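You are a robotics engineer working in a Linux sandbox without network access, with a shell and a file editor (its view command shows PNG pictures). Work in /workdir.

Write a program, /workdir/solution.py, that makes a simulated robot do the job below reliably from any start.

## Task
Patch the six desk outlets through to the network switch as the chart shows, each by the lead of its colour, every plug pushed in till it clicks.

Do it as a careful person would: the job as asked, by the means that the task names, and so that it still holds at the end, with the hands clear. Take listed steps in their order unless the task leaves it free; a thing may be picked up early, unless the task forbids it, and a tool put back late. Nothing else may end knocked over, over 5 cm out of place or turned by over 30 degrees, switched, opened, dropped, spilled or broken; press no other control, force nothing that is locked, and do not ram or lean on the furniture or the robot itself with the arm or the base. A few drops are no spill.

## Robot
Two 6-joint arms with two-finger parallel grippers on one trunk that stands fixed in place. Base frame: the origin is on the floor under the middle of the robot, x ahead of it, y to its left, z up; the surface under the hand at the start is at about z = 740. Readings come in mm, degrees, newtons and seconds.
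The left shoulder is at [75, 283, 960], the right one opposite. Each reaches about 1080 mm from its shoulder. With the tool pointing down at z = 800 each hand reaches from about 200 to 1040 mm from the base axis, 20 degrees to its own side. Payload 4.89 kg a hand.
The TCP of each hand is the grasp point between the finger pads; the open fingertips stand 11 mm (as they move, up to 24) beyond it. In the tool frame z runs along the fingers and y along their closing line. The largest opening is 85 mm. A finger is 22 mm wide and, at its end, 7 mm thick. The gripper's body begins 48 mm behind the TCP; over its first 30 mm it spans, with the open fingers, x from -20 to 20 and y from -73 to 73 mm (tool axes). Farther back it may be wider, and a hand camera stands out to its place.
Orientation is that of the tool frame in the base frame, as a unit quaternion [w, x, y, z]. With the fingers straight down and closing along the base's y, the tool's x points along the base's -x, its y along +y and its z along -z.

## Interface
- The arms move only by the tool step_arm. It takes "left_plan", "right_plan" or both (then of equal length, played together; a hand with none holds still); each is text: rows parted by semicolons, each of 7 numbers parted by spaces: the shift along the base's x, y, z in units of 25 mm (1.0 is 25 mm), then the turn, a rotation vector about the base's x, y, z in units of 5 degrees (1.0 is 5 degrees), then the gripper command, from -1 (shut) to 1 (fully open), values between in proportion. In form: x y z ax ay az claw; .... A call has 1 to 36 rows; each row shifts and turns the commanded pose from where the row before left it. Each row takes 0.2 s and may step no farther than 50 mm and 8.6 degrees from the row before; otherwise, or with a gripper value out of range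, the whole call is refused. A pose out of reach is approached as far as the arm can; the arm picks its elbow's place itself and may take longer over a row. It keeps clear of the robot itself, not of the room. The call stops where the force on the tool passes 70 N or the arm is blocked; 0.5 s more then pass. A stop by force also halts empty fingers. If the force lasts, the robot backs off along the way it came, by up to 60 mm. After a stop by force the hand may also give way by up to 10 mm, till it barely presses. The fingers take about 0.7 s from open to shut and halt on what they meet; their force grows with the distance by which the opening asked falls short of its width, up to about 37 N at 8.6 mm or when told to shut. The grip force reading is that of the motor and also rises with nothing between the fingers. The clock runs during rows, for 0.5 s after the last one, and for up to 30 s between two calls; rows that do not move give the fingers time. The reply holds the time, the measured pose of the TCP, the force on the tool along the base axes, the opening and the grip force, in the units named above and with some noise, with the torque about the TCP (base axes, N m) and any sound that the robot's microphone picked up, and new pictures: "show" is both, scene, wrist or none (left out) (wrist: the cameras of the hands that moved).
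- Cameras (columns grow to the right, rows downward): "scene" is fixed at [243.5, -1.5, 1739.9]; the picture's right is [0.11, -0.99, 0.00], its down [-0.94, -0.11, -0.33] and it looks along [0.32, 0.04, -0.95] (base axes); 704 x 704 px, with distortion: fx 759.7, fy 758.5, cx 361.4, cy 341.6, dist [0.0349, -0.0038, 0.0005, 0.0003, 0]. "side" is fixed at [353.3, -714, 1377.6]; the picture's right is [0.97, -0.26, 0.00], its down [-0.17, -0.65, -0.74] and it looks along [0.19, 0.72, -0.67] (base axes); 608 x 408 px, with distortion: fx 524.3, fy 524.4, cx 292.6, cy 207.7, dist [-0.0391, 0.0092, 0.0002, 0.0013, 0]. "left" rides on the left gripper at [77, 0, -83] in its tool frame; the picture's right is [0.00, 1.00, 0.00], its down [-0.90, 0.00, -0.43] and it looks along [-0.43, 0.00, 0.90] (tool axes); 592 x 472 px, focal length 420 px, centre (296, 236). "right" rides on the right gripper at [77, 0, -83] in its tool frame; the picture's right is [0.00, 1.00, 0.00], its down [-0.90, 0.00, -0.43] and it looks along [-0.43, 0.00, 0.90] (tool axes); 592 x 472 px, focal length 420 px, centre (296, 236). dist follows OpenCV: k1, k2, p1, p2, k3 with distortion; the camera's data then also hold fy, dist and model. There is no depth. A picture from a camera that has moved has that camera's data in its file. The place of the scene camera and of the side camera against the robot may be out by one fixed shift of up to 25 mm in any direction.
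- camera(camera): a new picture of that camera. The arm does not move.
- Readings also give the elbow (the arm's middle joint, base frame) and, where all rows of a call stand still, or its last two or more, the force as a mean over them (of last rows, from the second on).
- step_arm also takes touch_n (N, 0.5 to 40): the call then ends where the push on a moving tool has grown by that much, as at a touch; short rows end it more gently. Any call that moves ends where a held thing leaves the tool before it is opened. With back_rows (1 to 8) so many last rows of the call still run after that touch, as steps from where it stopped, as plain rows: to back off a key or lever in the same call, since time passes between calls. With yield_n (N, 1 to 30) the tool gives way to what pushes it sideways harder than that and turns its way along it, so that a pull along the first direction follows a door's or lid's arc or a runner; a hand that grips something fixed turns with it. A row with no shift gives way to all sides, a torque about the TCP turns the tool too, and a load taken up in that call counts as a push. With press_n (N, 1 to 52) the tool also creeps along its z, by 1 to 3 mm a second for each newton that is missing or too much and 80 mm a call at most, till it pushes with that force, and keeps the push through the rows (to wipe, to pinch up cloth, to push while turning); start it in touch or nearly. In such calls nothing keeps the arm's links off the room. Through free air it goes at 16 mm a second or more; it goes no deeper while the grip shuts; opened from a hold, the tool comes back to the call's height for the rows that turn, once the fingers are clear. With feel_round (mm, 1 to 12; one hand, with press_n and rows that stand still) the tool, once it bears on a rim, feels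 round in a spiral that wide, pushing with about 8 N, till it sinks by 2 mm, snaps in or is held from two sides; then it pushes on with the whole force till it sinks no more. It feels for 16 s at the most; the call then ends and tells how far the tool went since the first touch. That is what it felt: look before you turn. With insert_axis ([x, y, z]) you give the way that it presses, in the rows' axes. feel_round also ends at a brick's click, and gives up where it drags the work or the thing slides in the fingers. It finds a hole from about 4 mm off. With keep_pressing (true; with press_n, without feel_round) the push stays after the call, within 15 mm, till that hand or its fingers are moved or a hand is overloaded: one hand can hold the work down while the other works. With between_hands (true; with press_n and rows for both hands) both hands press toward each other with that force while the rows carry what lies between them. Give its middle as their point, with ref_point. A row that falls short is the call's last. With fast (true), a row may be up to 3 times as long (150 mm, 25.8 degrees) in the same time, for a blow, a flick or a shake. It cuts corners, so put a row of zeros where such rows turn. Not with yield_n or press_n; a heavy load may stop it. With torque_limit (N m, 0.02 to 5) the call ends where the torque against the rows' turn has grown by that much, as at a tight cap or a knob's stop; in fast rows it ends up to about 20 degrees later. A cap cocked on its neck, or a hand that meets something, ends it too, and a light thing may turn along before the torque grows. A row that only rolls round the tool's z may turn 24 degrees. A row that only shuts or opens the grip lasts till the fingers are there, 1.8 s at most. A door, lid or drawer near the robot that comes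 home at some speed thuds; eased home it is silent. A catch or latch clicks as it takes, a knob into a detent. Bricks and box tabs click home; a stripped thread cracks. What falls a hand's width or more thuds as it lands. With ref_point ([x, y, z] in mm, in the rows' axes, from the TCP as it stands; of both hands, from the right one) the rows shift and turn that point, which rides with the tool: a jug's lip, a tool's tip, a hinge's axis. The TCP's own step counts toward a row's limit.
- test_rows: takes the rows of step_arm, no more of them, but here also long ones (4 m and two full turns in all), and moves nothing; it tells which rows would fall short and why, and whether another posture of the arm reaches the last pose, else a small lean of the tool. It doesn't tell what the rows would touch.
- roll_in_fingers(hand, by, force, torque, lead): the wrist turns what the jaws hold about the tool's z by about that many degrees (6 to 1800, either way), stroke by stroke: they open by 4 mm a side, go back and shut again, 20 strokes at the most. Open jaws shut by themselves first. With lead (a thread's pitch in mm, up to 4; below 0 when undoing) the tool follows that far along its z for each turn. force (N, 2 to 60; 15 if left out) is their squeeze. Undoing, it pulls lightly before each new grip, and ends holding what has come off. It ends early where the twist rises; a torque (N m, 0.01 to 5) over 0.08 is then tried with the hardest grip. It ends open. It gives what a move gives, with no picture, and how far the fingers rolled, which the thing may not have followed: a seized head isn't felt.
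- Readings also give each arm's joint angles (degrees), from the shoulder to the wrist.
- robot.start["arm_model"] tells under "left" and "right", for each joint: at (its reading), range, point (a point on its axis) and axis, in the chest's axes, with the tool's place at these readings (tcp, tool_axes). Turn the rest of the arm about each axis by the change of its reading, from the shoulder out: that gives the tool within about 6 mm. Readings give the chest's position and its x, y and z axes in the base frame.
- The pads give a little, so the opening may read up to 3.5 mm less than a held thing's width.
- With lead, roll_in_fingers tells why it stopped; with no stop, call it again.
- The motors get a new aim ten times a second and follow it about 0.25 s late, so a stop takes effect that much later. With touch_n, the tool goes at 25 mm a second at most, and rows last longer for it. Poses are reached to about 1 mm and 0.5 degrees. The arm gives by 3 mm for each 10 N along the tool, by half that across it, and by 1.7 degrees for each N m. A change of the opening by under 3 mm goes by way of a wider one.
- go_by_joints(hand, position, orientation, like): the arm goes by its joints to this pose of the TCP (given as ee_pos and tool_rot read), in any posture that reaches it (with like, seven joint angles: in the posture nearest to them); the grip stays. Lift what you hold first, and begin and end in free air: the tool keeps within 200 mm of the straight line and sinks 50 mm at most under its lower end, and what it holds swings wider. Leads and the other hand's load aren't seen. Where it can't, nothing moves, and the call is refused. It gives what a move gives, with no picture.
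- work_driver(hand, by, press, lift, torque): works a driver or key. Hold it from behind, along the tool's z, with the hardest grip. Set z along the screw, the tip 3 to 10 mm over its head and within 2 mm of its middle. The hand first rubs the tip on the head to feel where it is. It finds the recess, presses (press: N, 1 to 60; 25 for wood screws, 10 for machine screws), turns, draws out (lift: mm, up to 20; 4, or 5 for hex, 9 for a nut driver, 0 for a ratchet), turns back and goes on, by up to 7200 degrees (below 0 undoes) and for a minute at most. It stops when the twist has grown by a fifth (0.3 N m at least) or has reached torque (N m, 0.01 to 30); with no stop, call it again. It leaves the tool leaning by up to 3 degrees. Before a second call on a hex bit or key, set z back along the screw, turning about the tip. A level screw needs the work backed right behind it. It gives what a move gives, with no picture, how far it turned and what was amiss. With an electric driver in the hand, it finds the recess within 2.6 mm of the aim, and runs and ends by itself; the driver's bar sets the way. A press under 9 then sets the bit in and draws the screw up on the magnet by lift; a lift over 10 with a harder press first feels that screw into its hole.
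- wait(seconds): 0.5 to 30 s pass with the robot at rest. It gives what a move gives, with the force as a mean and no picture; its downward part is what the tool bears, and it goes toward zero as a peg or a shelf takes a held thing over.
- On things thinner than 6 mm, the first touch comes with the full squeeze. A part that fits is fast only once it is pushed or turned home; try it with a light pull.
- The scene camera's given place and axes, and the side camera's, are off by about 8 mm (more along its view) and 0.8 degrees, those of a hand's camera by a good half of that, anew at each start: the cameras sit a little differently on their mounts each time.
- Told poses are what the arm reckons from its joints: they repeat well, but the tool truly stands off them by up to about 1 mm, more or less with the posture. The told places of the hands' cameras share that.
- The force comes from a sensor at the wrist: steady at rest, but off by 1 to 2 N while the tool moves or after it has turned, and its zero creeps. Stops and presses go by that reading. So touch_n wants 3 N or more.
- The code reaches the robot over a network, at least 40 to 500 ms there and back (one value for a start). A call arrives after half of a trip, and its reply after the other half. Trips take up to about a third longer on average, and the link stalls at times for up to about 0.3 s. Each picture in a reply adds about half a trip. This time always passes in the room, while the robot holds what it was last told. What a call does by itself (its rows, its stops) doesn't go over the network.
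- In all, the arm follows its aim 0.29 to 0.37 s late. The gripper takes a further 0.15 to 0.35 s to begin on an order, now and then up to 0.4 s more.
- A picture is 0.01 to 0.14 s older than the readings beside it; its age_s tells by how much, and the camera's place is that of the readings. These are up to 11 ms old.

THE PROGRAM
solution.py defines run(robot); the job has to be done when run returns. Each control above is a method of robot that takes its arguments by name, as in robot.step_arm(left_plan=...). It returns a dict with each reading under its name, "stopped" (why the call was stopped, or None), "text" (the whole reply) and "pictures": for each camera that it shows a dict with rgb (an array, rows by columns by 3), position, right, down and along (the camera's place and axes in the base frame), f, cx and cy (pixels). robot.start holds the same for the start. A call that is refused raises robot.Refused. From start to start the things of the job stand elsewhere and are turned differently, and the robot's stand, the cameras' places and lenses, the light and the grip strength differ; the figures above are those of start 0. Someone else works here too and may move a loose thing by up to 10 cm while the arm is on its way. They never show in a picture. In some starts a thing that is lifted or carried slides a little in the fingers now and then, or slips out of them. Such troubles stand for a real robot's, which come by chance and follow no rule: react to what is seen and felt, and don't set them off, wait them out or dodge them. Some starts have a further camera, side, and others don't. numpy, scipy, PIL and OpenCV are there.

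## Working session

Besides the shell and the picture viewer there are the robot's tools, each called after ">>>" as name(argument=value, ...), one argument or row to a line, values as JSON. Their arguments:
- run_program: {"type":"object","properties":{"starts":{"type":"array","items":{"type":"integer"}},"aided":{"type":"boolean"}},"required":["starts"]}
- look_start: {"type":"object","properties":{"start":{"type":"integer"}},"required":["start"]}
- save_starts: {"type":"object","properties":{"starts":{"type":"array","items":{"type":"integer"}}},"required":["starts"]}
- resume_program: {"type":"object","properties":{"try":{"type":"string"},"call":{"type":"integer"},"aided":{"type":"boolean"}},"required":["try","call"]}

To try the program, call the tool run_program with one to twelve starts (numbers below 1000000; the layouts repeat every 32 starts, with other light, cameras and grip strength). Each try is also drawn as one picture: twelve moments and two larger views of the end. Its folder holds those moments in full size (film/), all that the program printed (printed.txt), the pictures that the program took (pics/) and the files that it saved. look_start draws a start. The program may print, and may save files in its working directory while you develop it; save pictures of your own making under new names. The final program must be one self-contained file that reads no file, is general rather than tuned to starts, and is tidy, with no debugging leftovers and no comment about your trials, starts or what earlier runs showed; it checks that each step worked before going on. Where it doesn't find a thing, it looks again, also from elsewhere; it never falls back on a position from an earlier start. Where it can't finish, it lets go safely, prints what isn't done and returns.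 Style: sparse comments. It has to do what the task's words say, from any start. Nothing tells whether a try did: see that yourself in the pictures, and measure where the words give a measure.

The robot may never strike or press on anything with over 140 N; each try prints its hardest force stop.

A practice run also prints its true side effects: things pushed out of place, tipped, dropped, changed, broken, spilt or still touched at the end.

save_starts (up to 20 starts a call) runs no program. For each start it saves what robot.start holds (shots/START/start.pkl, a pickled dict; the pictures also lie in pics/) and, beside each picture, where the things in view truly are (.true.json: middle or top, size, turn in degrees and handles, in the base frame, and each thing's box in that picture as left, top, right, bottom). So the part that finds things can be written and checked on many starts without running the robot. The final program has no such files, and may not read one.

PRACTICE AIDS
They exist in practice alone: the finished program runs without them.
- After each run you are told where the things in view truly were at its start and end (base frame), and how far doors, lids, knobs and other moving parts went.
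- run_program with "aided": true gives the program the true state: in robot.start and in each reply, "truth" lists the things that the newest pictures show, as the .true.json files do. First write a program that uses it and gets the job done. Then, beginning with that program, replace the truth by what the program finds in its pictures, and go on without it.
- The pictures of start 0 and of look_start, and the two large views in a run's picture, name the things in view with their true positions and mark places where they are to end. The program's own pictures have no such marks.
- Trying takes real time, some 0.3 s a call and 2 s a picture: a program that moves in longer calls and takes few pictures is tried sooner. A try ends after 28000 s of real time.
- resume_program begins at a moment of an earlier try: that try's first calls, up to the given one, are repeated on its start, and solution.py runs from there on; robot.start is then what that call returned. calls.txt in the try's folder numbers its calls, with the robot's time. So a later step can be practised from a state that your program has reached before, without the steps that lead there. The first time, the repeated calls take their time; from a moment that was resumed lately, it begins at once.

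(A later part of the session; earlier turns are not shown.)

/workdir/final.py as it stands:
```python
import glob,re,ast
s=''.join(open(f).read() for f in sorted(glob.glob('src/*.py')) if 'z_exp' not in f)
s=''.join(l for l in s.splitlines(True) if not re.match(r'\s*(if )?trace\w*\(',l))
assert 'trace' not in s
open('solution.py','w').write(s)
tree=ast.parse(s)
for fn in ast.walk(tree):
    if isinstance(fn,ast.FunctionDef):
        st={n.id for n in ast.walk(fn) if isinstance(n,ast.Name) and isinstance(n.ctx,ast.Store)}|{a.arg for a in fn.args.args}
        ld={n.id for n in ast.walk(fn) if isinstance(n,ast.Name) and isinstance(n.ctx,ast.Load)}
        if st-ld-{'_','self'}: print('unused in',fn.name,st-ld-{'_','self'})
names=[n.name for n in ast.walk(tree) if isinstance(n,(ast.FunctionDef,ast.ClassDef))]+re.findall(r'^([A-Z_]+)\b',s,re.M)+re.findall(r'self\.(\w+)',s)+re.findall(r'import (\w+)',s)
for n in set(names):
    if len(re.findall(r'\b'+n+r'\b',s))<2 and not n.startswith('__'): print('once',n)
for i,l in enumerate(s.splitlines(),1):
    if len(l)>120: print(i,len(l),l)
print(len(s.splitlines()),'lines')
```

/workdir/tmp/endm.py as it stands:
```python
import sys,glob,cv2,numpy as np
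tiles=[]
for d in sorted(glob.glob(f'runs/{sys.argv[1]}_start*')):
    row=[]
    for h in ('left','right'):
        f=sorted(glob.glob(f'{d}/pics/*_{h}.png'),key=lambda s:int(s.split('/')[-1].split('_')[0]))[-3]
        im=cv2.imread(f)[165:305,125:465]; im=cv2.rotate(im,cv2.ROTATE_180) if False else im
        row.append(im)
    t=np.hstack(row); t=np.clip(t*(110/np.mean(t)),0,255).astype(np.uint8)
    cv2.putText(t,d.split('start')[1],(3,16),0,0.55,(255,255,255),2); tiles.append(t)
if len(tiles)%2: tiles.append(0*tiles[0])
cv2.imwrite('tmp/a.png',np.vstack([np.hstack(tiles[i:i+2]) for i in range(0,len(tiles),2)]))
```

```bash
cd /workdir && diff -r tmp/src_042 src | grep -v RESUME | cut -c1-170; python3 - <<'E'
import cv2,numpy as np,glob
d='runs/045_start218/pics'
fs=sorted(glob.glob(d+'/*_right.png'))
t=[cv2.imread(f) for f in fs[-4:]]
cv2.imwrite('tmp/b.png',np.vstack([np.hstack(t[:2]),np.hstack(t[2:])]))
E
```

```text
diff -r tmp/src_042/h_grasp.py src/h_grasp.py
35c35,36
<     `level` is its frame with z up; `quarters` is how far the lead is rolled there from latch up."""
---
>     `level` is its frame with z up; `quarters` is how far the lead is rolled there from latch up.
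>     `roll` is the same in degrees once the fingers have shut, which square a plug unless it stands on an edge."""
43a45,47
>         self.roll = wrap(90 * quarters) if square or not self.sure else bearing(pose.R[2, :0:-1])
>         self.ready = self.sure and not quarters and pose.R[2, 2] > 0.95
>         self.on_edge = 0 < abs(self.roll) < 60 and abs(pose.R[2, 0]) < 0.25
67c71
<         return Pose(R=turn(-90 * self.handle.quarters * X)) @ centred
---
>         return Pose(R=turn(-self.handle.roll * X)) @ centred
diff -r tmp/src_042/j_job.py src/j_job.py
154,155c154,157
<     def patch_grasps(self, colour, handles):
<         """Grasps from which all the lead's loose plugs can go straight into their jacks, or None."""
---
>     def patch_grasps(self, colour, handles, kinked):
>         """Grasps from which all the lead's loose plugs can go straight into their jacks, or None.
> 
>         A kinked lead's plug won't lie flat; at the outlets there is room to turn the hand by its roll."""
159c161
<             if not handle or not handle.sure or handle.quarters or handle.pose.R[2, 2] < 0.95:
---
>             if not handle or not (handle.ready or kinked and hand == "right" and handle.on_edge):
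161c163,164
<             tool = handle.pose @ PATCH_GRIP[hand]
---
>             lowered = handle.level @ Pose((TABLE + 5.6 - handle.pose([-17, 0, 0])[2]) * Z)
>             tool = (handle.pose if handle.ready else lowered) @ PATCH_GRIP[hand]
277c280
<         trace("  relay", hand, handle.pose.p.round(), "back", handle.back, "q", handle.quarters, "z %.1f" % grasp.tool.p[2], grasp.gap, grasp.slant)
---
>         trace("  relay", hand, handle.pose.p.round(), "back", handle.back, "q", handle.quarters, "roll %.0f" % handle.roll, "z %.1f" % grasp.tool.p[2], grasp.gap, grasp
282c285
<         roll = 90 * handle.quarters if handle.back else (0, 40, 180, -40)[handle.quarters]
---
>         roll = handle.roll - (0 if handle.back or handle.quarters == 2 else np.clip(handle.roll, -50, 50))
474,475c477,478
<         handles = self.plug_handles(lead)
<         grasps = not (aside or buried or misses > 1) and self.patch_grasps(colour, handles)
---
>         handles, kinked = self.plug_handles(lead), past.count("laid") > 2
>         grasps = not (aside or buried or misses > 1) and self.patch_grasps(colour, handles, kinked)
477a481,482
>         if kinked and not misses:
>             handles = {end: handle for end, handle in handles.items() if handle.on_edge} or handles
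Only in src: z_expresume.py
```

View /workdir/tmp/b.png

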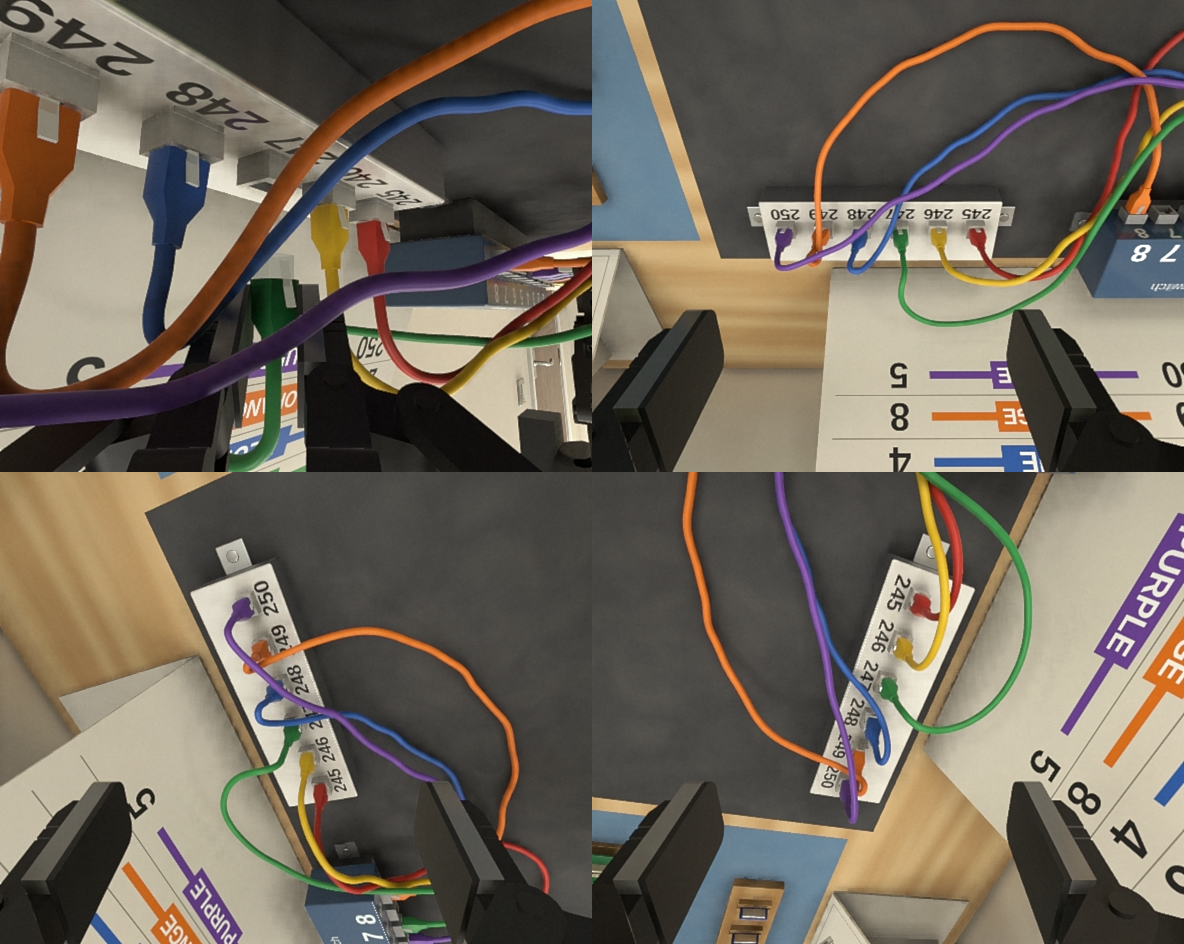

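```bash
cd /workdir && mv src/z_expresume.py tmp/ && python3 final.py && python3 -c "import solution" && rm -rf __pycache__ && cp solution.py tmp/final_046.py && grep -cE "RESUME|trace|pickle|truth|open\(" solution.py; diff tmp/final_042.py solution.py | grep -c '^>'
```

```text
once numpy
1324 lines
0
18
```

>>> run_program(
  starts=[221,222,223,224,225,226,227,228,229,230,231,250],
)

```text
start 221: the program ran to its end; ended at 863 s after 438 calls; force stops 0; side effects: none; picture: runs/046_start221/film.png
truly, at the start (base frame, mm): patch lead middle [681.0, 62.0, 743.0]; patch plug middle [681.0, 327.0, 745.0], turned -180.0 degrees; patch plug middle [681.0, -203.0, 745.0], turned 0.0 degrees; patch lead middle [504.0, 14.0, 743.0]; patch plug middle [536.0, 277.0, 745.0], turned 173.0 degrees; patch plug middle [473.0, -249.0, 745.0], turned -7.0 degrees; patch lead middle [762.0, 16.0, 744.0]; patch plug middle [776.0, 279.0, 745.0], turned -176.0 degrees; patch plug middle [721.0, -244.0, 745.0], turned -8.0 degrees; patch lead middle [648.0, 58.0, 743.0]; patch plug middle [648.0, 323.0, 745.0], turned 180.0 degrees; patch plug middle [648.0, -207.0, 745.0], turned 0.0 degrees; patch lead middle [757.0, 19.0, 743.0]; patch plug middle [720.0, 281.0, 745.0], turned -177.0 degrees; patch plug middle [792.0, -243.0, 745.0], turned 7.0 degrees; patch lead middle [555.0, 32.0, 743.0]
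truly, at the end (base frame, mm): patch lead middle [734.0, 137.0, 789.0]; patch plug middle [797.0, 264.0, 787.0], turned 89.0 degrees; patch plug middle [833.0, 3.0, 787.0], turned -90.0 degrees; patch lead middle [763.0, 148.0, 795.0]; patch plug middle [797.0, 316.0, 787.0], turned 90.0 degrees; patch plug middle [834.0, -32.0, 787.0], turned -90.0 degrees; patch lead middle [731.0, 66.0, 785.0]; patch plug middle [797.0, 185.0, 787.0], turned 92.0 degrees; patch plug middle [834.0, -67.0, 787.0], turned -89.0 degrees; patch lead middle [751.0, 69.0, 801.0]; patch plug middle [834.0, -103.0, 787.0], turned -90.0 degrees; patch plug middle [797.0, 239.0, 787.0], turned 87.0 degrees; patch lead middle [733.0, 6.0, 787.0]; patch plug middle [834.0, -137.0, 787.0], turned -92.0 degrees; patch plug middle [797.0, 134.0, 787.0], turned 90.0 degrees; patch lead middle [762.0, 25.0, 809.0]
The lead slipped out of the right hand.
All six leads are patched, and every plug has clicked in.

start 222: the program ran to its end; ended at 749 s after 445 calls; force stops 0; side effects: none; picture: runs/046_start222/film.png
truly, at the start (base frame, mm): patch lead middle [591.0, 72.0, 743.0]; patch plug middle [603.0, 336.0, 745.0], turned 177.0 degrees; patch plug middle [579.0, -193.0, 745.0], turned -3.0 degrees; patch lead middle [483.0, 25.0, 745.0]; patch plug middle [478.0, 288.0, 745.0], turned -169.0 degrees; patch plug middle [469.0, -237.0, 746.0], turned 4.0 degrees; patch lead middle [667.0, -16.0, 745.0]; patch plug middle [653.0, 246.0, 745.0], turned -169.0 degrees; patch plug middle [650.0, -280.0, 745.0], turned -6.0 degrees; patch lead middle [538.0, 72.0, 743.0]; patch plug middle [539.0, 337.0, 745.0], turned 180.0 degrees; patch plug middle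 [538.0, -193.0, 745.0], turned 0.0 degrees; patch lead middle [680.0, 45.0, 744.0]; patch plug middle [683.0, 309.0, 745.0], turned -178.0 degrees; patch plug middle [673.0, -220.0, 745.0], turned -1.0 degrees; patch lead middle [479.0, -36.0, 744.0]
truly, at the end (base frame, mm): patch lead middle [636.0, 88.0, 792.0]; patch plug middle [697.0, 214.0, 787.0], turned 89.0 degrees; patch plug middle [733.0, -47.0, 787.0], turned -91.0 degrees; patch lead middle [664.0, 100.0, 795.0]; patch plug middle [697.0, 266.0, 788.0], turned 90.0 degrees; patch plug middle [733.0, -82.0, 787.0], turned -91.0 degrees; patch lead middle [634.0, 10.0, 788.0]; patch plug middle [733.0, -117.0, 787.0], turned -90.0 degrees; patch plug middle [697.0, 135.0, 787.0], turned 93.0 degrees; patch lead middle [647.0, 19.0, 799.0]; patch plug middle [733.0, -152.0, 787.0], turned -90.0 degrees; patch plug middle [697.0, 189.0, 787.0], turned 87.0 degrees; patch lead middle [626.0, -45.0, 786.0]; patch plug middle [733.0, -187.0, 787.0], turned -91.0 degrees; patch plug middle [697.0, 84.0, 787.0], turned 90.0 degrees; patch lead middle [657.0, -32.0, 804.0]
The lead slipped out of the right hand.
All six leads are patched, and every plug has clicked in.

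start 223: the program ran to its end; ended at 832 s after 462 calls; force stops 0; side effects: none; picture: runs/046_start223/film.png
truly, at the start (base frame, mm): patch lead middle [587.0, -103.0, 743.0]; patch plug middle [545.0, 157.0, 745.0], turned -170.0 degrees; patch plug middle [634.0, -362.0, 745.0], turned 13.0 degrees; patch lead middle [522.0, -36.0, 744.0]; patch plug middle [480.0, 225.0, 745.0], turned -171.0 degrees; patch plug middle [607.0, -281.0, 750.0], turned 34.0 degrees; patch lead middle [761.0, -60.0, 744.0]; patch plug middle [747.0, 205.0, 745.0], turned -177.0 degrees; patch plug middle [769.0, -325.0, 745.0], turned 0.0 degrees; patch lead middle [598.0, -97.0, 744.0]; patch plug middle [642.0, 164.0, 745.0], turned 172.0 degrees; patch plug middle [558.0, -359.0, 745.0], turned -6.0 degrees; patch lead middle [753.0, -1.0, 743.0]; patch plug middle [800.0, 259.0, 745.0], turned 173.0 degrees; patch plug middle [711.0, -262.0, 745.0], turned -9.0 degrees; patch lead middle [623.0, -4.0, 744.0]
truly, at the end (base frame, mm): patch lead middle [745.0, 39.0, 787.0]; patch plug middle [834.0, -97.0, 787.0], turned -90.0 degrees; patch plug middle [797.0, 165.0, 787.0], turned 87.0 degrees; patch lead middle [752.0, 49.0, 794.0]; patch plug middle [797.0, 216.0, 787.0], turned 90.0 degrees; patch plug middle [833.0, -132.0, 787.0], turned -89.0 degrees; patch lead middle [737.0, -39.0, 789.0]; patch plug middle [834.0, -167.0, 787.0], turned -89.0 degrees; patch plug middle [797.0, 85.0, 787.0], turned 93.0 degrees; patch lead middle [753.0, -32.0, 802.0]; patch plug middle [834.0, -202.0, 787.0], turned -89.0 degrees; patch plug middle [797.0, 138.0, 787.0], turned 88.0 degrees; patch lead middle [730.0, -94.0, 785.0]; patch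 plug middle [833.0, -237.0, 787.0], turned -90.0 degrees; patch plug middle [797.0, 34.0, 787.0], turned 90.0 degrees; patch lead middle [761.0, -81.0, 806.0]
The lead slipped out of the left hand.
All six leads are patched, and every plug has clicked in.

start 224: the program ran to its end; ended at 796 s after 456 calls; force stops 0; side effects: none; picture: runs/046_start224/film.png
truly, at the start (base frame, mm): patch lead middle [685.0, -78.0, 743.0]; patch plug middle [693.0, 187.0, 745.0], turned 178.0 degrees; patch plug middle [677.0, -343.0, 745.0], turned -2.0 degrees; patch lead middle [447.0, -78.0, 743.0]; patch plug middle [458.0, 187.0, 745.0], turned 178.0 degrees; patch plug middle [439.0, -342.0, 745.0], turned -2.0 degrees; patch lead middle [671.0, 7.0, 743.0]; patch plug middle [681.0, 272.0, 745.0], turned 178.0 degrees; patch plug middle [662.0, -258.0, 745.0], turned -2.0 degrees; patch lead middle [565.0, 20.0, 744.0]; patch plug middle [596.0, 278.0, 745.0], turned 179.0 degrees; patch plug middle [450.0, -207.0, 750.0], turned -47.0 degrees; patch lead middle [608.0, -57.0, 743.0]; patch plug middle [621.0, 208.0, 745.0], turned 176.0 degrees; patch plug middle [588.0, -321.0, 745.0], turned -4.0 degrees; patch lead middle [527.0, -34.0, 743.0]
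truly, at the end (base frame, mm): patch lead middle [632.0, 39.0, 786.0]; patch plug middle [733.0, -97.0, 787.0], turned -90.0 degrees; patch plug middle [697.0, 164.0, 787.0], turned 88.0 degrees; patch lead middle [664.0, 47.0, 794.0]; patch plug middle [697.0, 216.0, 787.0], turned 90.0 degrees; patch plug middle [733.0, -132.0, 787.0], turned -90.0 degrees; patch lead middle [627.0, -33.0, 784.0]; patch plug middle [697.0, 85.0, 786.0], turned 93.0 degrees; patch plug middle [733.0, -167.0, 788.0], turned -90.0 degrees; patch lead middle [648.0, -30.0, 797.0]; patch plug middle [697.0, 139.0, 786.0], turned 87.0 degrees; patch plug middle [733.0, -203.0, 787.0], turned -89.0 degrees; patch lead middle [630.0, -96.0, 786.0]; patch plug middle [733.0, -237.0, 787.0], turned -89.0 degrees; patch plug middle [697.0, 34.0, 787.0], turned 90.0 degrees; patch lead middle [660.0, -75.0, 807.0]
The green plug sits badly in the right hand, and is to be taken anew.
The green plug did not go into its outlet, and is to be taken anew.
The lead slipped out of the right hand.
The lead slipped out of the right hand.
All six leads are patched, and every plug has clicked in.

start 225: the program ran to its end; ended at 750 s after 432 calls; force stops 0; side effects: none; picture: runs/046_start225/film.png
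truly, at the start (base frame, mm): patch lead middle [735.0, -148.0, 743.0]; patch plug middle [739.0, 117.0, 745.0], turned 179.0 degrees; patch plug middle [731.0, -413.0, 745.0], turned -1.0 degrees; patch lead middle [594.0, -148.0, 746.0]; patch plug middle [616.0, 115.0, 746.0], turned -176.0 degrees; patch plug middle [553.0, -409.0, 745.0], turned -6.0 degrees; patch lead middle [656.0, -136.0, 744.0]; patch plug middle [647.0, 128.0, 745.0], turned -179.0 degrees; patch plug middle [673.0, -401.0, 745.0], turned 2.0 degrees; patch lead middle [625.0, -97.0, 744.0]; patch plug middle [603.0, 166.0, 745.0], turned -176.0 degrees; patch plug middle [615.0, -361.0, 745.0], turned -10.0 degrees; patch lead middle [678.0, -59.0, 745.0]; patch plug middle [705.0, 204.0, 745.0], turned 173.0 degrees; patch plug middle [657.0, -323.0, 747.0], turned 0.0 degrees; patch lead middle [613.0, -149.0, 743.0]
truly, at the end (base frame, mm): patch lead middle [685.0, -12.0, 791.0]; patch plug middle [783.0, -147.0, 787.0], turned -90.0 degrees; patch plug middle [747.0, 115.0, 787.0], turned 89.0 degrees; patch lead middle [710.0, -8.0, 802.0]; patch plug middle [783.0, -182.0, 787.0], turned -90.0 degrees; patch plug middle [747.0, 166.0, 787.0], turned 91.0 degrees; patch lead middle [684.0, -91.0, 788.0]; patch plug middle [783.0, -217.0, 787.0], turned -88.0 degrees; patch plug middle [747.0, 36.0, 787.0], turned 93.0 degrees; patch lead middle [700.0, -82.0, 802.0]; patch plug middle [783.0, -252.0, 787.0], turned -89.0 degrees; patch plug middle [747.0, 89.0, 787.0], turned 87.0 degrees; patch lead middle [681.0, -150.0, 789.0]; patch plug middle [747.0, -16.0, 788.0], turned 90.0 degrees; patch plug middle [783.0, -287.0, 787.0], turned -89.0 degrees; patch lead middle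 [710.0, -126.0, 810.0]
All six leads are patched, and every plug has clicked in.

start 226: the program ran to its end; ended at 735 s after 386 calls; force stops 0; side effects: none; picture: runs/046_start226/film.png
truly, at the start (base frame, mm): patch lead middle [645.0, 30.0, 744.0]; patch plug middle [605.0, 291.0, 745.0], turned -162.0 degrees; patch plug middle [687.0, -231.0, 746.0], turned 16.0 degrees; patch lead middle [446.0, -99.0, 744.0]; patch plug middle [425.0, 166.0, 745.0], turned -175.0 degrees; patch plug middle [468.0, -362.0, 746.0], turned 6.0 degrees; patch lead middle [662.0, -92.0, 743.0]; patch plug middle [658.0, 173.0, 745.0], turned -179.0 degrees; patch plug middle [667.0, -357.0, 745.0], turned 1.0 degrees; patch lead middle [565.0, -6.0, 743.0]; patch plug middle [572.0, 259.0, 745.0], turned 179.0 degrees; patch plug middle [559.0, -271.0, 745.0], turned -1.0 degrees; patch lead middle [603.0, -84.0, 745.0]; patch plug middle [688.0, 165.0, 746.0], turned 153.0 degrees; patch plug middle [563.0, -343.0, 745.0], turned -5.0 degrees; patch lead middle [487.0, -64.0, 743.0]
truly, at the end (base frame, mm): patch lead middle [635.0, 40.0, 786.0]; patch plug middle [734.0, -97.0, 787.0], turned -90.0 degrees; patch plug middle [697.0, 164.0, 787.0], turned 88.0 degrees; patch lead middle [652.0, 48.0, 795.0]; patch plug middle [697.0, 216.0, 787.0], turned 90.0 degrees; patch plug middle [733.0, -132.0, 787.0], turned -90.0 degrees; patch lead middle [633.0, -42.0, 787.0]; patch plug middle [734.0, -167.0, 787.0], turned -89.0 degrees; patch plug middle [697.0, 85.0, 787.0], turned 95.0 degrees; patch lead middle [656.0, -31.0, 806.0]; patch plug middle [734.0, -202.0, 787.0], turned -89.0 degrees; patch plug middle [697.0,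 139.0, 787.0], turned 86.0 degrees; patch lead middle [633.0, -94.0, 788.0]; patch plug middle [734.0, -238.0, 787.0], turned -90.0 degrees; patch plug middle [697.0, 34.0, 787.0], turned 90.0 degrees; patch lead middle [661.0, -76.0, 810.0]
All six leads are patched, and every plug has clicked in.

start 227: the program ran to its end; ended at 780 s after 401 calls; force stops 0; side effects: none; picture: runs/046_start227/film.png
truly, at the start (base frame, mm): patch lead middle [564.0, -148.0, 743.0]; patch plug middle [570.0, 117.0, 745.0], turned 179.0 degrees; patch plug middle [557.0, -413.0, 745.0], turned -1.0 degrees; patch lead middle [440.0, -85.0, 743.0]; patch plug middle [459.0, 180.0, 745.0], turned 176.0 degrees; patch plug middle [422.0, -349.0, 745.0], turned -4.0 degrees; patch lead middle [650.0, -112.0, 743.0]; patch plug middle [650.0, 153.0, 745.0], turned -180.0 degrees; patch plug middle [653.0, -377.0, 745.0], turned 0.0 degrees; patch lead middle [596.0, -11.0, 743.0]; patch plug middle [599.0, 254.0, 745.0], turned 179.0 degrees; patch plug middle [594.0, -276.0, 745.0], turned -1.0 degrees; patch lead middle [643.0, -105.0, 744.0]; patch plug middle [685.0, 156.0, 745.0], turned 170.0 degrees; patch plug middle [615.0, -368.0, 745.0], turned -6.0 degrees; patch lead middle [523.0, -145.0, 743.0]
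truly, at the end (base frame, mm): patch lead middle [628.0, -10.0, 786.0]; patch plug middle [697.0, 114.0, 787.0], turned 88.0 degrees; patch plug middle [733.0, -147.0, 787.0], turned -90.0 degrees; patch lead middle [659.0, 0.0, 795.0]; patch plug middle [697.0, 166.0, 786.0], turned 90.0 degrees; patch plug middle [733.0, -182.0, 787.0], turned -90.0 degrees; patch lead middle [632.0, -89.0, 790.0]; patch plug middle [733.0, -217.0, 787.0], turned -90.0 degrees; patch plug middle [697.0, 35.0, 787.0], turned 94.0 degrees; patch lead middle [642.0, -80.0, 798.0]; patch plug middle [697.0, 89.0, 787.0], turned 87.0 degrees; patch plug middle [733.0, -252.0, 787.0], turned -91.0 degrees; patch lead middle [630.0, -145.0, 792.0]; patch plug middle [733.0, -287.0, 787.0], turned -91.0 degrees; patch plug middle [697.0, -16.0, 787.0], turned 90.0 degrees; patch lead middle [660.0, -126.0, 813.0]
The yellow plug sits badly in the left hand, and is to be taken anew.
All six leads are patched, and every plug has clicked in.

start 228: the program ran to its end; ended at 634 s after 394 calls; force stops 0; side effects: none; picture: runs/046_start228/film.png
truly, at the start (base frame, mm): patch lead middle [588.0, -28.0, 743.0]; patch plug middle [600.0, 237.0, 745.0], turned 177.0 degrees; patch plug middle [576.0, -292.0, 745.0], turned -3.0 degrees; patch lead middle [418.0, -85.0, 743.0]; patch plug middle [435.0, 180.0, 745.0], turned 177.0 degrees; patch plug middle [403.0, -350.0, 745.0], turned -3.0 degrees; patch lead middle [692.0, -46.0, 743.0]; patch plug middle [711.0, 218.0, 745.0], turned 176.0 degrees; patch plug middle [676.0, -310.0, 745.0], turned -4.0 degrees; patch lead middle [535.0, -128.0, 744.0]; patch plug middle [529.0, 137.0, 751.0],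 turned -179.0 degrees; patch plug middle [540.0, -394.0, 745.0], turned 0.0 degrees; patch lead middle [639.0, -102.0, 743.0]; patch plug middle [691.0, 158.0, 745.0], turned 169.0 degrees; patch plug middle [586.0, -361.0, 745.0], turned -11.0 degrees; patch lead middle [505.0, -73.0, 743.0]
truly, at the end (base frame, mm): patch lead middle [639.0, -10.0, 786.0]; patch plug middle [697.0, 115.0, 787.0], turned 88.0 degrees; patch plug middle [734.0, -147.0, 787.0], turned -90.0 degrees; patch lead middle [653.0, -1.0, 794.0]; patch plug middle [697.0, 166.0, 787.0], turned 90.0 degrees; patch plug middle [734.0, -182.0, 787.0], turned -89.0 degrees; patch lead middle [635.0, -89.0, 788.0]; patch plug middle [733.0, -217.0, 787.0], turned -90.0 degrees; patch plug middle [697.0, 36.0, 787.0], turned 93.0 degrees; patch lead middle [651.0, -81.0, 802.0]; patch plug middle [734.0, -252.0, 787.0], turned -90.0 degrees; patch plug middle [697.0, 89.0, 787.0], turned 87.0 degrees; patch lead middle [635.0, -150.0, 789.0]; patch plug middle [697.0, -16.0, 787.0], turned 90.0 degrees; patch plug middle [733.0, -287.0, 787.0], turned -89.0 degrees; patch lead middle [664.0, -132.0, 812.0]
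The lead slipped out of the right hand.
All six leads are patched, and every plug has clicked in.

start 229: the program ran to its end; ended at 684 s after 393 calls; force stops 0; side effects: none; picture: runs/046_start229/film.png
truly, at the start (base frame, mm): patch lead middle [724.0, -74.0, 744.0]; patch plug middle [758.0, 189.0, 745.0], turned 173.0 degrees; patch plug middle [674.0, -333.0, 746.0], turned -21.0 degrees; patch lead middle [521.0, -148.0, 743.0]; patch plug middle [523.0, 117.0, 745.0], turned 180.0 degrees; patch plug middle [521.0, -413.0, 745.0], turned 0.0 degrees; patch lead middle [792.0, -72.0, 743.0]; patch plug middle [823.0, 190.0, 745.0], turned -180.0 degrees; patch plug middle [739.0, -330.0, 745.0], turned -9.0 degrees; patch lead middle [775.0, -199.0, 744.0]; patch plug middle [775.0, 66.0, 745.0], turned 178.0 degrees; patch plug middle [782.0, -464.0, 745.0], turned 0.0 degrees; patch lead middle [702.0, -172.0, 743.0]; patch plug middle [711.0, 93.0, 745.0], turned 178.0 degrees; patch plug middle [693.0, -436.0, 745.0], turned -4.0 degrees; patch lead middle [624.0, -199.0, 743.0]
truly, at the end (base frame, mm): patch lead middle [734.0, -61.0, 790.0]; patch plug middle [797.0, 65.0, 787.0], turned 88.0 degrees; patch plug middle [833.0, -197.0, 787.0], turned -91.0 degrees; patch lead middle [762.0, -50.0, 795.0]; patch plug middle [797.0, 116.0, 787.0], turned 90.0 degrees; patch plug middle [834.0, -232.0, 787.0], turned -91.0 degrees; patch lead middle [735.0, -138.0, 790.0]; patch plug middle [833.0, -267.0, 788.0], turned -90.0 degrees; patch plug middle [797.0, -14.0, 787.0], turned 92.0 degrees; patch lead middle [749.0, -131.0, 802.0]; patch plug middle [833.0, -302.0, 787.0], turned -92.0 degrees; patch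 plug middle [797.0, 39.0, 787.0], turned 88.0 degrees; patch lead middle [730.0, -195.0, 788.0]; patch plug middle [833.0, -337.0, 787.0], turned -91.0 degrees; patch plug middle [797.0, -66.0, 787.0], turned 90.0 degrees; patch lead middle [758.0, -175.0, 809.0]
All six leads are patched, and every plug has clicked in.

start 230: the program ran to its end; ended at 582 s after 330 calls; force stops 0; side effects: none; picture: runs/046_start230/film.png
truly, at the start (base frame, mm): patch lead middle [605.0, 32.0, 743.0]; patch plug middle [628.0, 296.0, 745.0], turned 175.0 degrees; patch plug middle [582.0, -232.0, 745.0], turned -5.0 degrees; patch lead middle [423.0, -79.0, 743.0]; patch plug middle [440.0, 186.0, 745.0], turned 176.0 degrees; patch plug middle [407.0, -343.0, 745.0], turned -4.0 degrees; patch lead middle [670.0, 33.0, 744.0]; patch plug middle [688.0, 296.0, 745.0], turned -177.0 degrees; patch plug middle [641.0, -230.0, 745.0], turned -3.0 degrees; patch lead middle [555.0, -20.0, 743.0]; patch plug middle [553.0, 245.0, 745.0], turned -179.0 degrees; patch plug middle [558.0, -285.0, 745.0], turned 0.0 degrees; patch lead middle [665.0, -42.0, 743.0]; patch plug middle [654.0, 222.0, 745.0], turned -175.0 degrees; patch plug middle [652.0, -306.0, 745.0], turned -6.0 degrees; patch lead middle [511.0, -42.0, 743.0]
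truly, at the end (base frame, mm): patch lead middle [630.0, 41.0, 784.0]; patch plug middle [697.0, 165.0, 787.0], turned 88.0 degrees; patch plug middle [734.0, -97.0, 787.0], turned -90.0 degrees; patch lead middle [662.0, 48.0, 795.0]; patch plug middle [697.0, 216.0, 787.0], turned 90.0 degrees; patch plug middle [734.0, -132.0, 787.0], turned -89.0 degrees; patch lead middle [630.0, -31.0, 786.0]; patch plug middle [697.0, 85.0, 787.0], turned 94.0 degrees; patch plug middle [733.0, -167.0, 787.0], turned -90.0 degrees; patch lead middle [649.0, -29.0, 800.0]; patch plug middle [697.0, 139.0, 787.0], turned 87.0 degrees; patch plug middle [733.0, -202.0, 787.0], turned -90.0 degrees; patch lead middle [631.0, -96.0, 788.0]; patch plug middle [733.0, -237.0, 787.0], turned -89.0 degrees; patch plug middle [697.0, 34.0, 787.0], turned 90.0 degrees; patch lead middle [658.0, -75.0, 810.0]
All six leads are patched, and every plug has clicked in.

start 231: the program ran to its end; ended at 832 s after 406 calls; force stops 0; side effects: none; picture: runs/046_start231/film.png
truly, at the start (base frame, mm): patch lead middle [610.0, 25.0, 744.0]; patch plug middle [631.0, 289.0, 745.0], turned 175.0 degrees; patch plug middle [554.0, -230.0, 746.0], turned -25.0 degrees; patch lead middle [423.0, -20.0, 743.0]; patch plug middle [480.0, 239.0, 745.0], turned 175.0 degrees; patch plug middle [373.0, -280.0, 745.0], turned -12.0 degrees; patch lead middle [670.0, -21.0, 743.0]; patch plug middle [683.0, 243.0, 745.0], turned 177.0 degrees; patch plug middle [658.0, -286.0, 745.0], turned -3.0 degrees; patch lead middle [592.0, -75.0, 743.0]; patch plug middle [596.0, 189.0, 745.0], turned 179.0 degrees; patch plug middle [589.0, -340.0, 745.0], turned -3.0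 degrees; patch lead middle [619.0, -30.0, 745.0]; patch plug middle [559.0, 223.0, 746.0], turned -154.0 degrees; patch plug middle [626.0, -293.0, 745.0], turned -1.0 degrees; patch lead middle [443.0, -80.0, 744.0]
truly, at the end (base frame, mm): patch lead middle [634.0, 36.0, 787.0]; patch plug middle [734.0, -97.0, 787.0], turned -89.0 degrees; patch plug middle [697.0, 165.0, 787.0], turned 87.0 degrees; patch lead middle [661.0, 40.0, 804.0]; patch plug middle [734.0, -133.0, 787.0], turned -89.0 degrees; patch plug middle [697.0, 216.0, 787.0], turned 90.0 degrees; patch lead middle [638.0, -41.0, 789.0]; patch plug middle [734.0, -168.0, 787.0], turned -90.0 degrees; patch plug middle [697.0, 85.0, 787.0], turned 93.0 degrees; patch lead middle [651.0, -32.0, 801.0]; patch plug middle [734.0, -202.0, 787.0], turned -90.0 degrees; patch plug middle [697.0, 139.0, 787.0], turned 87.0 degrees; patch lead middle [634.0, -94.0, 788.0]; patch plug middle [734.0, -237.0, 787.0], turned -90.0 degrees; patch plug middle [697.0, 34.0, 787.0], turned 90.0 degrees; patch lead middle [664.0, -82.0, 811.0]
The blue plug sits badly in the left hand, and is to be taken anew.
All six leads are patched, and every plug has clicked in.

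start 250: the program ran to its end; ended at 916 s after 528 calls; force stops 0; side effects: none; picture: runs/046_start250/film.png
truly, at the start (base frame, mm): patch lead middle [582.0, -140.0, 743.0]; patch plug middle [622.0, 122.0, 745.0], turned 171.0 degrees; patch plug middle [539.0, -400.0, 745.0], turned -3.0 degrees; patch lead middle [520.0, -111.0, 743.0]; patch plug middle [534.0, 153.0, 745.0], turned 176.0 degrees; patch plug middle [503.0, -375.0, 745.0], turned -3.0 degrees; patch lead middle [736.0, -106.0, 744.0]; patch plug middle [719.0, 156.0, 745.0], turned -167.0 degrees; patch plug middle [727.0, -370.0, 745.0], turned -1.0 degrees; patch lead middle [614.0, -81.0, 745.0]; patch plug middle [596.0, 181.0, 746.0], turned -173.0 degrees; patch plug middle [611.0, -345.0, 745.0], turned 2.0 degrees; patch lead middle [751.0, -17.0, 747.0]; patch plug middle [758.0, 247.0, 745.0], turned -177.0 degrees; patch plug middle [760.0, -277.0, 777.0], turned 10.0 degrees; patch lead middle [560.0, -144.0, 746.0]
truly, at the end (base frame, mm): patch lead middle [690.0, -11.0, 790.0]; patch plug middle [783.0, -147.0, 787.0], turned -89.0 degrees; patch plug middle [747.0, 114.0, 787.0], turned 88.0 degrees; patch lead middle [710.0, -9.0, 803.0]; patch plug middle [784.0, -182.0, 787.0], turned -90.0 degrees; patch plug middle [747.0, 166.0, 787.0], turned 90.0 degrees; patch lead middle [679.0, -82.0, 782.0]; patch plug middle [747.0, 35.0, 787.0], turned 94.0 degrees; patch plug middle [784.0, -218.0, 787.0], turned -93.0 degrees; patch lead middle [705.0, -80.0, 800.0]; patch plug middle [783.0, -252.0, 787.0], turned -90.0 degrees; patch plug middle [747.0, 89.0, 787.0], turned 87.0 degrees; patch lead middle [684.0, -150.0, 792.0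]; patch plug middle [747.0, -16.0, 788.0], turned 90.0 degrees; patch plug middle [783.0, -288.0, 787.0], turned -91.0 degrees; patch lead middle [716.0, -132.0, 809.0]
The lead slipped out of the right hand.
All six leads are patched, and every plug has clicked in.
```

```bash
cd /workdir && cmp solution.py tmp/final_046.py && cmp solution.py runs/046_start250/solution.py && echo same && grep -n "#" solution.py; awk 'length>120' solution.py | wc -l; grep -niE "trace|pickle|truth|resume|open\(|imwrite" solution.py; cat runs/046_*/printed.txt | sed -E 's/(red|green|blue|yellow|orange|purple|left|right) //g' | sort | uniq -c; grep -l slipped runs/046_*/printed.txt | wc -l; python3 tmp/endm.py 046
```

```text
same
172:# Middle and half width of each lead colour's hue, and its least saturation.
810:# Distance, yaw and forward lean of the looks at each fixture.
0
     12 All six leads are patched, and every plug has clicked in.
      7 The lead slipped out of the hand.
      1 The plug did not go into its outlet, and is to be taken anew.
      3 The plug sits badly in the hand, and is to be taken anew.
6
```

View /workdir/tmp/a.png

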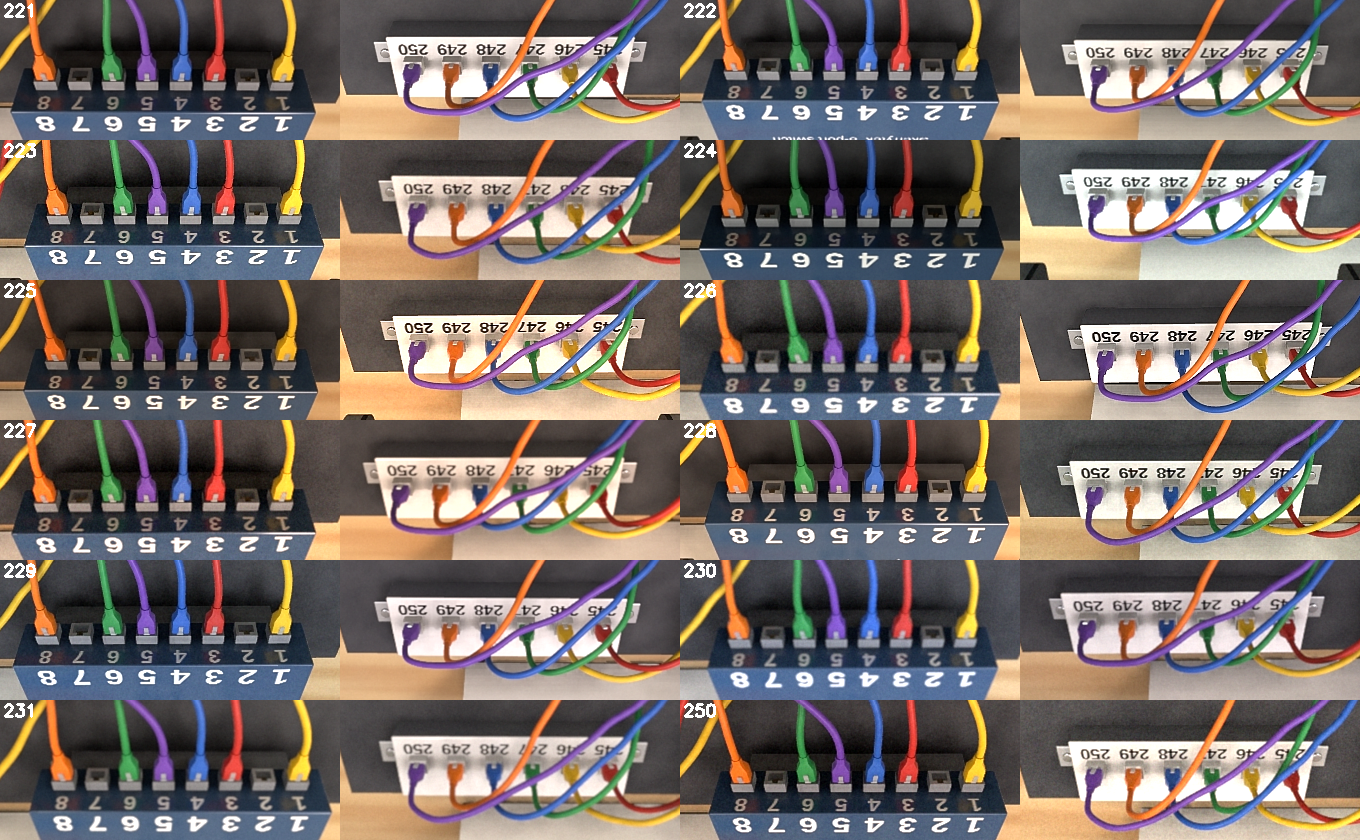

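View /workdir/runs/046_start250/film.png

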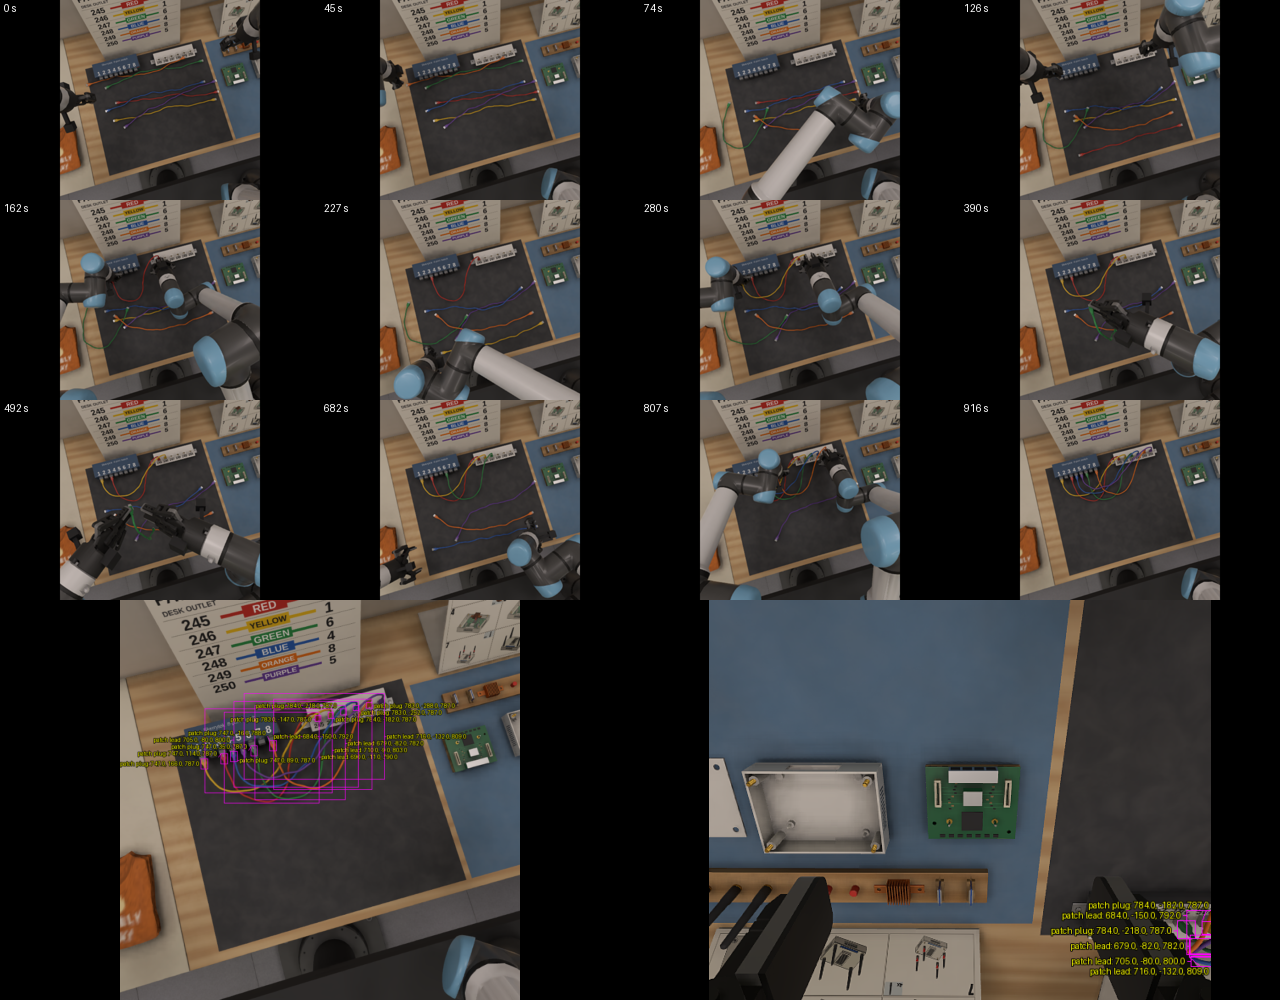

